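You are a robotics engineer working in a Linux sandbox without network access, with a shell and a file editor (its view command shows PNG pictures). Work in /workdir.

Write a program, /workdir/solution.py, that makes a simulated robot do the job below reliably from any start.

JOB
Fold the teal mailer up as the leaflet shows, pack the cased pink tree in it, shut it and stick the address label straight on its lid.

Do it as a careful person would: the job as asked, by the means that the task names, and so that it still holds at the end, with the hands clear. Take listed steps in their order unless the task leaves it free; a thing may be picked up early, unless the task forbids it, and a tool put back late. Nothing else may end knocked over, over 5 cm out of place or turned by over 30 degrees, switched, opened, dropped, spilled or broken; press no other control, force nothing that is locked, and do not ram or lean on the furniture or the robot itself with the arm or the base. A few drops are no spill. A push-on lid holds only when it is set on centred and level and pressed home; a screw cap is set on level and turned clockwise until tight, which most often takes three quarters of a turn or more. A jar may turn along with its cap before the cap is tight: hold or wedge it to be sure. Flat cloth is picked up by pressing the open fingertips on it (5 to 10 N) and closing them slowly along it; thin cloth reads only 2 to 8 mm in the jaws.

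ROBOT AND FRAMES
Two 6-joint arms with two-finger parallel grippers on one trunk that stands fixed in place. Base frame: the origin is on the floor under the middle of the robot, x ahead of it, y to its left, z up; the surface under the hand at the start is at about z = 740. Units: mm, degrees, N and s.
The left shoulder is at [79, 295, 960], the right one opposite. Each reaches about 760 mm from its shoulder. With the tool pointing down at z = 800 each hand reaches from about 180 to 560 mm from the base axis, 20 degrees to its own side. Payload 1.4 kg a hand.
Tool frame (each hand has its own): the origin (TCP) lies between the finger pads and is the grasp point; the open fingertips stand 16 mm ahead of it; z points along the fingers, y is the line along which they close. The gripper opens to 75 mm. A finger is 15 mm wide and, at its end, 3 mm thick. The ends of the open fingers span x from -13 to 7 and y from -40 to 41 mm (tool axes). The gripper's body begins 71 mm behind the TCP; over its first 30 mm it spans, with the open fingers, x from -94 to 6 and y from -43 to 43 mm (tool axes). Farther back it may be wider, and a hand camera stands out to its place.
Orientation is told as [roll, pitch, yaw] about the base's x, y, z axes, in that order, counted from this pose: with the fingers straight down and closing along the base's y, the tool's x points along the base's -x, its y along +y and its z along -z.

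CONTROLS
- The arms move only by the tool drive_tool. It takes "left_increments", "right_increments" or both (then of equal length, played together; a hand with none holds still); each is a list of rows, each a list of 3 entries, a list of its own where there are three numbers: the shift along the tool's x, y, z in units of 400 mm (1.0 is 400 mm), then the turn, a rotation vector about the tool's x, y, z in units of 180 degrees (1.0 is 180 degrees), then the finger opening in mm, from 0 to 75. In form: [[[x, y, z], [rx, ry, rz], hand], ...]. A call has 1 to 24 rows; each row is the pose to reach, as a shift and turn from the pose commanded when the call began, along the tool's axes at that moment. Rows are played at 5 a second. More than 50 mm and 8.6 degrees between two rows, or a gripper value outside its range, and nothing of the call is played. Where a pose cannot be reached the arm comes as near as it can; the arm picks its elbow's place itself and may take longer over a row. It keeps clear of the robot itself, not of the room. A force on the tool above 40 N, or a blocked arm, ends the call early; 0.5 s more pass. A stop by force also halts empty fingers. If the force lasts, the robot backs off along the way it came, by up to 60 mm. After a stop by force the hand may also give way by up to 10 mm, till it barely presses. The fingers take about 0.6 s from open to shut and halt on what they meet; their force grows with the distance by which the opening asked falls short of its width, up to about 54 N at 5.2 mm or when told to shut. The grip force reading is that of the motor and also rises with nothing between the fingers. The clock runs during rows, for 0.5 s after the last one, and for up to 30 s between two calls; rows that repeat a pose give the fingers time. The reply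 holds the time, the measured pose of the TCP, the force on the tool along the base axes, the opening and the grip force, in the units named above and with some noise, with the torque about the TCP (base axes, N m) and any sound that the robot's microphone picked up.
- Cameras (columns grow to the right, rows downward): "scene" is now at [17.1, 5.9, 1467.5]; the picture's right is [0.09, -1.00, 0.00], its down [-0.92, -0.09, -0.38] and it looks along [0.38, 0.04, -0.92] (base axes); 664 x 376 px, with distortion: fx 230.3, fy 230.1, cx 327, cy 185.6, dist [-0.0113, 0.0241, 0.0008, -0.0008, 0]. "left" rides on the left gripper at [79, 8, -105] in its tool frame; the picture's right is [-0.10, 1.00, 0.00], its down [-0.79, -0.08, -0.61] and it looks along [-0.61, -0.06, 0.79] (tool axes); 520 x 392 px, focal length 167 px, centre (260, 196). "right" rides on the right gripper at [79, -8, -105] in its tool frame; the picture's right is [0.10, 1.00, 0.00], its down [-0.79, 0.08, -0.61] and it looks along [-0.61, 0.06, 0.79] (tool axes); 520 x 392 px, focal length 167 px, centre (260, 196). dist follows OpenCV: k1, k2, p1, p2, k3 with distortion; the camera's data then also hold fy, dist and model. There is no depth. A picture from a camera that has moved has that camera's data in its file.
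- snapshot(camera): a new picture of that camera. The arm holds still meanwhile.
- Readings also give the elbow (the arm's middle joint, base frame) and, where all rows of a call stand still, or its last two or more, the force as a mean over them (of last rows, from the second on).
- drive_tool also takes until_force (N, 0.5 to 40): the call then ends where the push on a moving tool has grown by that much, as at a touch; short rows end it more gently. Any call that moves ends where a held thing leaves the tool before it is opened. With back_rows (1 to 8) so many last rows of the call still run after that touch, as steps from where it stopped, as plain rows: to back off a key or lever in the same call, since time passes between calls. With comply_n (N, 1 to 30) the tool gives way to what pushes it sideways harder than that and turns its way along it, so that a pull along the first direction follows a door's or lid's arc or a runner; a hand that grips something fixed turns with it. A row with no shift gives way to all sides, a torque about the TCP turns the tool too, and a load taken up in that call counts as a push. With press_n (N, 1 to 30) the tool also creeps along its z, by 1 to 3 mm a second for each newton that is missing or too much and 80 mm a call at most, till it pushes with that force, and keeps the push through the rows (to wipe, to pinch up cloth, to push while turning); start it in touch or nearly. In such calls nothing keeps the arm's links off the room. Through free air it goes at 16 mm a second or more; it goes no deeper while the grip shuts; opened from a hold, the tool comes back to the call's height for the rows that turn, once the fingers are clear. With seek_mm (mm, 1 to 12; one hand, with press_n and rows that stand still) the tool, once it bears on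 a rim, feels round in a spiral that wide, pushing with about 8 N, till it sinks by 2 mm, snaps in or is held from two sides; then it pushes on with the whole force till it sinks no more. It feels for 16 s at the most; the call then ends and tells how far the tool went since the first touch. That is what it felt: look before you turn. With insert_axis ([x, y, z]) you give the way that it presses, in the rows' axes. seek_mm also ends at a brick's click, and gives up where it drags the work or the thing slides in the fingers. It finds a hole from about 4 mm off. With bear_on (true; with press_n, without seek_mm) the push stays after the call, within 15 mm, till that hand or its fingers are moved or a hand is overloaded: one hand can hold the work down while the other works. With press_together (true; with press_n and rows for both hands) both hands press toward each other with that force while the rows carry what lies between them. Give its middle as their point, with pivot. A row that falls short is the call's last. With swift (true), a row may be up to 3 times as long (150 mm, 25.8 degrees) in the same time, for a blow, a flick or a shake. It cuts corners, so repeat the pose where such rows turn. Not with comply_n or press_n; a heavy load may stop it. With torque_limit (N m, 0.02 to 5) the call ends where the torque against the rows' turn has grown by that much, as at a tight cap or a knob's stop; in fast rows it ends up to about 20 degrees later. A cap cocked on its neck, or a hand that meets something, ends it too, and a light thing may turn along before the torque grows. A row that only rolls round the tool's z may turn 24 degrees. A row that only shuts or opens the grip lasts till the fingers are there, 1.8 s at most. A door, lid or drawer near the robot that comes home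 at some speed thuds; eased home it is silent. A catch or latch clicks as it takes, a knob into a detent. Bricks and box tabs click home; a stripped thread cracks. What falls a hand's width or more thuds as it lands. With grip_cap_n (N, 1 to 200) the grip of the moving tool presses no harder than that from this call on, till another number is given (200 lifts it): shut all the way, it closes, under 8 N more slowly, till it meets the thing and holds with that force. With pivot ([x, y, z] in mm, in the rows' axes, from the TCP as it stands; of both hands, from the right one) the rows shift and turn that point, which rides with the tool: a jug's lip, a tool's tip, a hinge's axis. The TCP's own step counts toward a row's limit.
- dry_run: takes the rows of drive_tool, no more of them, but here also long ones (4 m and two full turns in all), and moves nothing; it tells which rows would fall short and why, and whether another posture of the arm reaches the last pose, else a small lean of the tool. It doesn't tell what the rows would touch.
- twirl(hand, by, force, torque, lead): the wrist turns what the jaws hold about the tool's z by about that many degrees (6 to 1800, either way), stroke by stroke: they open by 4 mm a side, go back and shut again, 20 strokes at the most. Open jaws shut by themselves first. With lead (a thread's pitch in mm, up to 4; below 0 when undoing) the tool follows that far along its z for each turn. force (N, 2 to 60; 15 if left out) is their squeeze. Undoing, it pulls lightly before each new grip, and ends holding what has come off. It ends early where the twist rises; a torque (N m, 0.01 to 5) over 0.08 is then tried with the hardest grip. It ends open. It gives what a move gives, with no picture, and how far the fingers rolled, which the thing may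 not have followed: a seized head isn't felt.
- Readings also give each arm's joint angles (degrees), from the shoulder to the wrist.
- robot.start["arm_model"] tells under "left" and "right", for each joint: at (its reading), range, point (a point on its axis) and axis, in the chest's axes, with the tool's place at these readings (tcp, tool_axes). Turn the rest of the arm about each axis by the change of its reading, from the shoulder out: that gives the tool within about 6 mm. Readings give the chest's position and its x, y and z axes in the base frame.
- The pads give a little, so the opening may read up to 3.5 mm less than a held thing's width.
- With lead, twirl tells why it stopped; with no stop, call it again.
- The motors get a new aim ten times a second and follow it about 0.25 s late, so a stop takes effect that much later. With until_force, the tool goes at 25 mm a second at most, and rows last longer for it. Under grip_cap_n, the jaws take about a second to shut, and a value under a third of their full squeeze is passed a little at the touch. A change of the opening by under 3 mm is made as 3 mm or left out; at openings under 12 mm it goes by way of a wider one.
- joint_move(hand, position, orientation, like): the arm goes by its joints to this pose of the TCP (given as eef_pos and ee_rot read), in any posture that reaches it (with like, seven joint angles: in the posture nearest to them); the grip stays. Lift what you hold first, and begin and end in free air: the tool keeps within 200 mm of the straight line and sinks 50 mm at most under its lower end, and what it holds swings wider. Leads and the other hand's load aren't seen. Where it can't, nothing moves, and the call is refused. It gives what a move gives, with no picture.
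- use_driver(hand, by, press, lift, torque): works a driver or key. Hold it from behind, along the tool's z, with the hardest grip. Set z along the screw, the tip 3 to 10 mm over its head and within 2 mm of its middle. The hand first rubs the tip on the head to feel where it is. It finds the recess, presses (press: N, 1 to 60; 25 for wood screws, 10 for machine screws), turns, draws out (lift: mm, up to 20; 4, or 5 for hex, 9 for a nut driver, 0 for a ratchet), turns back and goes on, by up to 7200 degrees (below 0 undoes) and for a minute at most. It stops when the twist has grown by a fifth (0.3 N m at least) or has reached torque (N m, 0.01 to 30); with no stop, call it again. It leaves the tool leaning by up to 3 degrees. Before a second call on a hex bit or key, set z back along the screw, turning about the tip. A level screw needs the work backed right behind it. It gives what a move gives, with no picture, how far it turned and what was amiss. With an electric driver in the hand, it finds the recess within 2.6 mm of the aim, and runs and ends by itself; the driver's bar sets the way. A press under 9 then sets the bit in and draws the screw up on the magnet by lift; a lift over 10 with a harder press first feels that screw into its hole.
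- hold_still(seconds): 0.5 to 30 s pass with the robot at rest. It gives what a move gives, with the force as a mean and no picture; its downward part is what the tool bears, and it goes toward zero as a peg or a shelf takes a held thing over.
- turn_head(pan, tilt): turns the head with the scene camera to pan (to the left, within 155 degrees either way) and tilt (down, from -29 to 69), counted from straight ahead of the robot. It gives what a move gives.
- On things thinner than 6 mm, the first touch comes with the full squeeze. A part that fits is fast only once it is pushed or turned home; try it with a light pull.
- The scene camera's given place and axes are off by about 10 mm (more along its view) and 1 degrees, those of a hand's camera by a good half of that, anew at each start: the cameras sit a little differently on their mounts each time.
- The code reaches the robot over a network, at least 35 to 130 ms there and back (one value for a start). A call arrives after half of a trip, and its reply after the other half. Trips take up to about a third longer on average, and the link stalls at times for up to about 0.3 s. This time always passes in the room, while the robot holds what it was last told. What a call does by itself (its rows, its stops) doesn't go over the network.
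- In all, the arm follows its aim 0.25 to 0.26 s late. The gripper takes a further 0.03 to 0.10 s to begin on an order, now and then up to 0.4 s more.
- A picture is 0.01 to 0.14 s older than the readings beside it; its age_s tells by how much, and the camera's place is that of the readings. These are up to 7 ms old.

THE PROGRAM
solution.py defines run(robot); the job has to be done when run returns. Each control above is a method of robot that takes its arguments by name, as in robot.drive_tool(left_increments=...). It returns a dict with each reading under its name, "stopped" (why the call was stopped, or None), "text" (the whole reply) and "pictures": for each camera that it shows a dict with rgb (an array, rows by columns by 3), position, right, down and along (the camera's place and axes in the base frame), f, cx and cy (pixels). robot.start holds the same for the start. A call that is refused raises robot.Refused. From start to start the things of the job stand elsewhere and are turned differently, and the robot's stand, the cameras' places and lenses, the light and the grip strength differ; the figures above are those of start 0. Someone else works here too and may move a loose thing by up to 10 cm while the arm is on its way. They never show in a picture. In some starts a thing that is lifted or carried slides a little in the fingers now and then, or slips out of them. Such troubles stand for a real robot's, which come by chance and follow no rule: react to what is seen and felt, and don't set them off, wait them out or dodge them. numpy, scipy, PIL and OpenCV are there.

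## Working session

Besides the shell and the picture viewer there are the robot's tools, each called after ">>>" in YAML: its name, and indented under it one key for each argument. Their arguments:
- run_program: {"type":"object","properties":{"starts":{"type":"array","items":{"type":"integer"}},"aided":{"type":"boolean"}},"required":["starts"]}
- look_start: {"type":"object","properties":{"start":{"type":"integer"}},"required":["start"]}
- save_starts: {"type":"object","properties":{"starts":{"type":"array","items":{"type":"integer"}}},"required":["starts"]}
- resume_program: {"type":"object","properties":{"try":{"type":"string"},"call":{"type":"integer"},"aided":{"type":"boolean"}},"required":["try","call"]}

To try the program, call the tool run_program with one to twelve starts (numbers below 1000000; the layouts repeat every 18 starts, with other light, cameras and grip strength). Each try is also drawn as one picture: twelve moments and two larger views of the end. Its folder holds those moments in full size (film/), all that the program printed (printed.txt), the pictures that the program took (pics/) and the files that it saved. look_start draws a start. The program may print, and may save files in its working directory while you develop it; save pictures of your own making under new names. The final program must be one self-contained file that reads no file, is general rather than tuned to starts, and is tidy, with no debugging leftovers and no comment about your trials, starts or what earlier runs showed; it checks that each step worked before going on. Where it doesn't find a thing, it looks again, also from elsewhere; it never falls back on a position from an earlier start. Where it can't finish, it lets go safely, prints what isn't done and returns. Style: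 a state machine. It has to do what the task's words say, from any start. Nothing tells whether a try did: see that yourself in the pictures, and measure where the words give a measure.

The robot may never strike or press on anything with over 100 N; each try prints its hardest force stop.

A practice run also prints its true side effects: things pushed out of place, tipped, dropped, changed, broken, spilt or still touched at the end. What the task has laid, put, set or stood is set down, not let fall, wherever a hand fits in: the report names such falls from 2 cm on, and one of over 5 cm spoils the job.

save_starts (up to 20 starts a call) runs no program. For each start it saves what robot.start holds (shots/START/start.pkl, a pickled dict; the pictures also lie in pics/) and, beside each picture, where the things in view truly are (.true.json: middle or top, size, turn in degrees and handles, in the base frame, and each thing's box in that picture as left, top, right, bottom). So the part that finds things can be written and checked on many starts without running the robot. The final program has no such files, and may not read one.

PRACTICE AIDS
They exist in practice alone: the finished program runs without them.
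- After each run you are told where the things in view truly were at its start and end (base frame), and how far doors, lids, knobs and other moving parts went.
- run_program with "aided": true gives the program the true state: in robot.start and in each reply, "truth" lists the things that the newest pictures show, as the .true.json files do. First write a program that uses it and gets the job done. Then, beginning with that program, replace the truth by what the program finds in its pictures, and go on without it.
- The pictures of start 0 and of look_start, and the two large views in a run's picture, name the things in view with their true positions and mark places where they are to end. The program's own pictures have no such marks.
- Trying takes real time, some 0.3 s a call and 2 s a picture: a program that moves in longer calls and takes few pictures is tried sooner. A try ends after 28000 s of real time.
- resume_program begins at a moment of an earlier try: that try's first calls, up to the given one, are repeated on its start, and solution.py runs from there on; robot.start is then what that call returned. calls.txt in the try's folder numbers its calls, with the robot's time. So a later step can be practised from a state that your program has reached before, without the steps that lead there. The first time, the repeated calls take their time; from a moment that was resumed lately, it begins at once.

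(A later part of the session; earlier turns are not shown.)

>>> run_program:
  starts: [230,232,233,247]

```text
start 230: the program ran to its end; ended at 2237 s after 1239 calls; force stops 1, the hardest at 40 N; side effects: none; picture: runs/122_start230/film.png
truly, at the start (base frame, mm): teal mailer middle [479.0, -22.0, 741.0], turned 97.0 degrees; cased pink tree middle [442.0, 285.0, 760.0], turned -33.0 degrees; teal mailer inside top [475.0, -22.0, 743.0], turned 97.0 degrees; address label middle [602.0, -275.0, 815.0], turned -126.0 degrees; teal mailer right lid wing middle [292.0, 53.0, 741.0], turned to 0.0 degrees (shut 90.0, open 0.0); teal mailer right back ear middle [378.0, 77.0, 741.0], turned to 0.0 degrees (shut 90.0, open 0.0); teal mailer right wall top middle [459.0, 127.0, 741.0], turned to 0.0 degrees (shut 90.0, open 0.0); teal mailer right inner wall middle [455.0, 158.0, 741.0], turned to 0.0 degrees (shut 90.0, open 0.0); teal mailer right outer wall middle [464.0, 95.0, 741.0], turned to -0.0 degrees (shut 90.0, open 0.0); teal mailer lid middle [306.0, -44.0, 741.0], turned to -0.0 degrees (shut 90.0, open 0.0); teal mailer back wall middle [391.0, -33.0, 741.0], turned to -0.0 degrees (shut 90.0, open 0.0); teal mailer tuck flap middle [224.0, -55.0, 741.0], turned to -0.0 degrees (shut 90.0, open 0.0); teal mailer right front ear middle [550.0, 99.0, 741.0], turned to -0.0 degrees (shut 90.0, open 0.0); yellow citrine tree middle [406.0, 375.0, 772.0], turned -90.0 degrees; teal mailer left lid wing middle [317.0, -142.0, 741.0], turned to 0.0 degrees (shut 90.0, open 0.0); teal mailer left back ear middle [407.0, -143.0, 741.0], turned to 0.0 degrees (shut 90.0, open 0.0)
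truly, at the end (base frame, mm): address label middle [415.0, -126.0, 799.0], turned -51.0 degrees; orange carnelian tree middle [371.0, 435.0, 772.0], turned -90.0 degrees; yellow citrine tree middle [406.0, 375.0, 772.0], turned -90.0 degrees; purple amethyst tree middle [451.0, 435.0, 772.0], turned -90.0 degrees; stepped side middle [483.0, 501.0, 850.0], turned -90.0 degrees; blue sodalite tree middle [486.0, 375.0, 772.0], turned -90.0 degrees; stepped side middle [483.0, 549.0, 850.0], turned -90.0 degrees; green aventurine tree middle [536.0, 435.0, 772.0], turned -90.0 degrees; slotted block middle [484.0, 525.0, 750.0], turned -90.0 degrees; red garnet tree middle [571.0, 375.0, 772.0], turned -90.0 degrees; teal mailer right wall top middle [465.0, -187.0, 800.0], turned to 79.6 degrees (shut 90.0, open 0.0); teal mailer front wall middle [365.0, -160.0, 770.0], turned to 90.1 degrees (shut 90.0, open 0.0); teal mailer tuck flap middle [369.0, -157.0, 769.0], turned to 83.2 degrees (shut 90.0, open 0.0); teal mailer right outer wall middle [467.0, -189.0, 771.0], turned to 89.6 degrees (shut 90.0, open 0.0); teal mailer right inner wall middle [463.0, -184.0, 772.0], turned to 99.6 degrees (shut 90.0, open 0.0); teal mailer lid middle [414.0, -119.0, 797.0], turned to 95.8 degrees (shut 90.0, open 0.0)
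truly, parts that move: teal mailer right lid wing turns from 90 (shut) to 0 (open) degrees: 0 at the start, 0 to 156.9 on the way, 89.9 at the end; teal mailer right back ear turns from 90 (shut) to 0 (open) degrees: 0 at the start, 0 to 133.1 on the way, 89.5 at the end; teal mailer right wall top turns from 90 (shut) to 0 (open) degrees: 0 at the start, -0.2 to 95.9 on the way, 79.6 at the end; teal mailer right inner wall turns from 90 (shut) to 0 (open) degrees: 0 at the start, 0 to 115.8 on the way, 99.6 at the end; teal mailer right outer wall turns from 90 (shut) to 0 (open) degrees: -0 at the start, -3.2 to 90.5 on the way, 89.6 at the end; teal mailer lid turns from 90 (shut) to 0 (open) degrees: -0 at the start, -1.4 to 96.3 on the way, 95.8 at the end; teal mailer back wall turns from 90 (shut) to 0 (open) degrees: -0 at the start, -0 to 91 on the way, 86.4 at the end; teal mailer tuck flap turns from 90 (shut) to 0 (open) degrees: -0 at the start, -0 to 116.6 on the way, 83.2 at the end
crease the front wall: a move ended early: stopped in row 3 (right hand): the force on the tool passed its limit at 40 N (the readings are from after the stop); the commanded pose is now the measured one
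raise the front wall: a move ended early: out of reach
fold in the right back ear: the right hand is caught
The mailer is folded, packed, shut and labelled.

start 232: the program ran to its end; ended at 2074 s after 1192 calls; force stops 0; side effects: none; picture: runs/122_start232/film.png
truly, at the start (base frame, mm): teal mailer middle [423.0, -4.0, 741.0], turned 34.0 degrees; cased pink tree middle [251.0, 308.0, 760.0], turned -95.0 degrees; teal mailer inside top [421.0, -1.0, 743.0], turned 34.0 degrees; address label middle [489.0, -280.0, 815.0], turned -86.0 degrees; teal mailer left wall top middle [299.0, -88.0, 741.0], turned to 0.0 degrees (shut 90.0, open 0.0); teal mailer left inner wall middle [273.0, -106.0, 741.0], turned to 0.0 degrees (shut 90.0, open 0.0); teal mailer lid middle [325.0, 140.0, 741.0], turned to -0.0 degrees (shut 90.0, open 0.0); teal mailer left outer wall middle [326.0, -70.0, 741.0], turned to -0.0 degrees (shut 90.0, open 0.0); teal mailer left front ear middle [380.0, -138.0, 741.0], turned to -0.0 degrees (shut 90.0, open 0.0); teal mailer back wall middle [373.0, 69.0, 741.0], turned to -0.0 degrees (shut 90.0, open 0.0); teal mailer left lid wing middle [243.0, 86.0, 741.0], turned to 0.0 degrees (shut 90.0, open 0.0); teal mailer tuck flap middle [278.0, 208.0, 741.0], turned to -0.0 degrees (shut 90.0, open 0.0); teal mailer left back ear middle [282.0, 5.0, 741.0], turned to 0.0 degrees (shut 90.0, open 0.0); teal mailer right lid wing middle [405.0, 197.0, 741.0], turned to 0.0 degrees (shut 90.0, open 0.0); teal mailer right back ear middle [466.0, 130.0, 741.0], turned to 0.0 degrees (shut 90.0, open 0.0); teal mailer front wall middle [472.0, -76.0, 741.0], turned to 0.0 degrees (shut 90.0, open 0.0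)
truly, at the end (base frame, mm): address label middle [390.0, 60.0, 799.0], turned -54.0 degrees; blue sodalite tree middle [336.0, 425.0, 772.0], turned -90.0 degrees; stepped side middle [333.0, 551.0, 850.0], turned -90.0 degrees; yellow citrine tree middle [256.0, 425.0, 772.0], turned -90.0 degrees; purple amethyst tree middle [301.0, 485.0, 772.0], turned -90.0 degrees; green aventurine tree middle [386.0, 485.0, 772.0], turned -90.0 degrees; red garnet tree middle [421.0, 425.0, 772.0], turned -90.0 degrees; orange carnelian tree middle [221.0, 485.0, 772.0], turned -90.0 degrees; stepped side middle [333.0, 599.0, 850.0], turned -90.0 degrees; slotted block middle [334.0, 575.0, 750.0], turned -90.0 degrees; teal mailer left wall top middle [325.0, 139.0, 800.0], turned to 79.7 degrees (shut 90.0, open 0.0); label feeder middle [529.0, -277.0, 777.0], turned -86.0 degrees; teal mailer left outer wall middle [323.0, 141.0, 771.0], turned to 89.6 degrees (shut 90.0, open 0.0); teal mailer left lid wing middle [334.0, 135.0, 776.0], turned to 90.4 degrees (shut 90.0, open 0.0); teal mailer left inner wall middle [328.0, 136.0, 772.0], turned to 99.5 degrees (shut 90.0, open 0.0); teal mailer back wall middle [425.0, 106.0, 771.0], turned to 86.6 degrees (shut 90.0, open 0.0)
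truly, parts that move: teal mailer left wall top turns from 90 (shut) to 0 (open) degrees: 0 at the start, 0 to 101.5 on the way, 79.7 at the end; teal mailer left inner wall turns from 90 (shut) to 0 (open) degrees: 0 at the start, 0 to 112.5 on the way, 99.5 at the end; teal mailer lid turns from 90 (shut) to 0 (open) degrees: -0 at the start, -1.6 to 95.9 on the way, 95.7 at the end; teal mailer left outer wall turns from 90 (shut) to 0 (open) degrees: -0 at the start, -0.1 to 90.4 on the way, 89.6 at the end; teal mailer left front ear turns from 90 (shut) to 0 (open) degrees: -0 at the start, -18.6 to 138.5 on the way, 89.5 at the end; teal mailer back wall turns from 90 (shut) to 0 (open) degrees: -0 at the start, -0 to 91.3 on the way, 86.6 at the end; teal mailer left lid wing turns from 90 (shut) to 0 (open) degrees: 0 at the start, -0.1 to 158 on the way, 90.4 at the end; teal mailer tuck flap turns from 90 (shut) to 0 (open) degrees: -0 at the start, -0.1 to 119.2 on the way, 83.3 at the end
crease the front wall: a move ended early: out of reach
close the right side: a move ended early: out of reach
The mailer is folded, packed, shut and labelled.

start 233: the program ran to its end; ended at 2137 s after 1199 calls; force stops 0; side effects: none; picture: runs/122_start233/film.png
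truly, at the start (base frame, mm): teal mailer middle [374.0, 12.0, 741.0], turned 119.0 degrees; cased pink tree middle [347.0, 313.0, 760.0], turned 89.0 degrees; teal mailer inside top [371.0, 10.0, 743.0], turned 119.0 degrees; address label middle [480.0, -263.0, 815.0], turned -91.0 degrees; yellow citrine tree middle [306.0, 475.0, 772.0], turned -90.0 degrees; orange carnelian tree middle [271.0, 535.0, 772.0], turned -90.0 degrees; purple amethyst tree middle [351.0, 535.0, 772.0], turned -90.0 degrees; blue sodalite tree middle [386.0, 475.0, 772.0], turned -90.0 degrees; stepped side middle [383.0, 601.0, 850.0], turned -90.0 degrees; green aventurine tree middle [436.0, 535.0, 772.0], turned -90.0 degrees; stepped side middle [383.0, 649.0, 850.0], turned -90.0 degrees; red garnet tree middle [471.0, 475.0, 772.0], turned -90.0 degrees; slotted block middle [384.0, 625.0, 750.0], turned -90.0 degrees; new roller middle [431.0, -700.0, 766.0], turned -90.0 degrees; teal mailer left lid wing middle [268.0, -160.0, 741.0], turned to 0.0 degrees (shut 90.0, open 0.0); roller cradle middle [431.0, -695.0, 752.0], turned -90.0 degrees
truly, at the end (base frame, mm): address label middle [361.0, -35.0, 799.0], turned -59.0 degrees; yellow citrine tree middle [306.0, 475.0, 772.0], turned -90.0 degrees; blue sodalite tree middle [386.0, 475.0, 772.0], turned -90.0 degrees; purple amethyst tree middle [351.0, 535.0, 772.0], turned -90.0 degrees; orange carnelian tree middle [271.0, 535.0, 772.0], turned -90.0 degrees; stepped side middle [383.0, 601.0, 850.0], turned -90.0 degrees; green aventurine tree middle [436.0, 535.0, 772.0], turned -90.0 degrees; red garnet tree middle [471.0, 475.0, 772.0], turned -90.0 degrees; stepped side middle [383.0, 649.0, 850.0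], turned -90.0 degrees; slotted block middle [384.0, 625.0, 750.0], turned -90.0 degrees; label feeder middle [520.0, -264.0, 777.0], turned -91.0 degrees; teal mailer right wall top middle [394.0, -102.0, 800.0], turned to 80.7 degrees (shut 90.0, open 0.0); new roller middle [431.0, -700.0, 766.0], turned -90.0 degrees; roller cradle middle [431.0, -695.0, 752.0], turned -90.0 degrees; teal mailer right outer wall middle [395.0, -105.0, 771.0], turned to 89.6 degrees (shut 90.0, open 0.0); teal mailer right inner wall middle [392.0, -99.0, 772.0], turned to 98.5 degrees (shut 90.0, open 0.0)
truly, parts that move: teal mailer left lid wing turns from 90 (shut) to 0 (open) degrees: 0 at the start, -2.3 to 156.1 on the way, 89.3 at the end; teal mailer right front ear turns from 90 (shut) to 0 (open) degrees: -0 at the start, -14.1 to 134.6 on the way, 89.5 at the end; teal mailer right inner wall turns from 90 (shut) to 0 (open) degrees: 0 at the start, 0 to 111.6 on the way, 98.5 at the end; teal mailer right wall top turns from 90 (shut) to 0 (open) degrees: 0 at the start, -0.1 to 97.1 on the way, 80.7 at the end; teal mailer right outer wall turns from 90 (shut) to 0 (open) degrees: -0 at the start, -0.3 to 90.5 on the way, 89.6 at the end; teal mailer front wall turns from 90 (shut) to 0 (open) degrees: 0 at the start, 0 to 143.1 on the way, 89 at the end; teal mailer left inner wall turns from 90 (shut) to 0 (open) degrees: 0 at the start, 0 to 111.8 on the way, 99.4 at the end; teal mailer left back ear turns from 90 (shut) to 0 (open) degrees: 0 at the start, 0 to 133.6 on the way, 89.5 at the end
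fold in the left front ear: no free way for the left hand
fold in the left front ear: no free way for the left hand
close the right side: a move ended early: out of reach
The mailer is folded, packed, shut and labelled.

start 247: the program ran to its end; ended at 2212 s after 1213 calls; force stops 0; side effects: none; picture: runs/122_start247/film.png
truly, at the start (base frame, mm): teal mailer middle [325.0, -19.0, 741.0], turned -81.0 degrees; cased pink tree middle [364.0, 259.0, 760.0], turned -135.0 degrees; teal mailer inside top [329.0, -18.0, 743.0], turned -81.0 degrees; address label middle [397.0, -340.0, 815.0], turned -90.0 degrees; teal mailer left outer wall middle [306.0, 97.0, 741.0], turned to -0.0 degrees (shut 90.0, open 0.0); teal mailer left wall top middle [300.0, 129.0, 741.0], turned to 0.0 degrees (shut 90.0, open 0.0); teal mailer right wall top middle [349.0, -166.0, 741.0], turned to 0.0 degrees (shut 90.0, open 0.0); teal mailer right inner wall middle [354.0, -198.0, 741.0], turned to 0.0 degrees (shut 90.0, open 0.0); teal mailer right outer wall middle [344.0, -135.0, 741.0], turned to -0.0 degrees (shut 90.0, open 0.0); teal mailer left inner wall middle [295.0, 161.0, 741.0], turned to 0.0 degrees (shut 90.0, open 0.0); teal mailer left back ear middle [392.0, 105.0, 741.0], turned to 0.0 degrees (shut 90.0, open 0.0); teal mailer right back ear middle [428.0, -114.0, 741.0], turned to 0.0 degrees (shut 90.0, open 0.0); teal mailer left front ear middle [221.0, 77.0, 741.0], turned to -0.0 degrees (shut 90.0, open 0.0); teal mailer right front ear middle [257.0, -142.0, 741.0], turned to -0.0 degrees (shut 90.0, open 0.0); teal mailer back wall middle [412.0, -4.0, 741.0], turned to -0.0 degrees (shut 90.0, open 0.0); label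 feeder middle [437.0, -340.0, 777.0], turned -90.0 degrees
truly, at the end (base frame, mm): address label middle [423.0, -67.0, 799.0], turned -59.0 degrees; stepped side middle [383.0, 501.0, 850.0], turned -90.0 degrees; purple amethyst tree middle [351.0, 435.0, 772.0], turned -90.0 degrees; yellow citrine tree middle [306.0, 375.0, 772.0], turned -90.0 degrees; orange carnelian tree middle [271.0, 435.0, 772.0], turned -90.0 degrees; blue sodalite tree middle [386.0, 375.0, 772.0], turned -90.0 degrees; stepped side middle [383.0, 549.0, 850.0], turned -90.0 degrees; green aventurine tree middle [436.0, 435.0, 772.0], turned -90.0 degrees; label feeder middle [437.0, -340.0, 777.0], turned -90.0 degrees; red garnet tree middle [471.0, 375.0, 772.0], turned -90.0 degrees; slotted block middle [384.0, 525.0, 750.0], turned -90.0 degrees; teal mailer right wall top middle [457.0, -135.0, 800.0], turned to 79.8 degrees (shut 90.0, open 0.0); walnut stand base middle [383.0, 700.0, 749.0], turned -90.0 degrees; teal mailer right outer wall middle [459.0, -138.0, 771.0], turned to 89.6 degrees (shut 90.0, open 0.0); teal mailer right inner wall middle [455.0, -132.0, 772.0], turned to 99.4 degrees (shut 90.0, open 0.0); teal mailer front wall middle [363.0, -91.0, 770.0], turned to 89.6 degrees (shut 90.0, open 0.0)
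truly, parts that move: teal mailer left outer wall turns from 90 (shut) to 0 (open) degrees: -0 at the start, -0.5 to 90.5 on the way, 89.6 at the end; teal mailer left wall top turns from 90 (shut) to 0 (open) degrees: 0 at the start, -0.4 to 96.8 on the way, 79.7 at the end; teal mailer right wall top turns from 90 (shut) to 0 (open) degrees: 0 at the start, -0.2 to 95.2 on the way, 79.8 at the end; teal mailer right inner wall turns from 90 (shut) to 0 (open) degrees: 0 at the start, 0 to 110.5 on the way, 99.4 at the end; teal mailer right outer wall turns from 90 (shut) to 0 (open) degrees: -0 at the start, -0.2 to 90.5 on the way, 89.6 at the end; teal mailer left inner wall turns from 90 (shut) to 0 (open) degrees: 0 at the start, 0 to 112.1 on the way, 99.4 at the end; teal mailer left back ear turns from 90 (shut) to 0 (open) degrees: 0 at the start, 0 to 136.6 on the way, 89.5 at the end; teal mailer right back ear turns from 90 (shut) to 0 (open) degrees: 0 at the start, 0 to 136.7 on the way, 89.5 at the end
fold in the left front ear: no free way for the left hand
fold in the left front ear: no free way for the left hand
close the left side: the side is jammed
The mailer is folded, packed, shut and labelled.
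```

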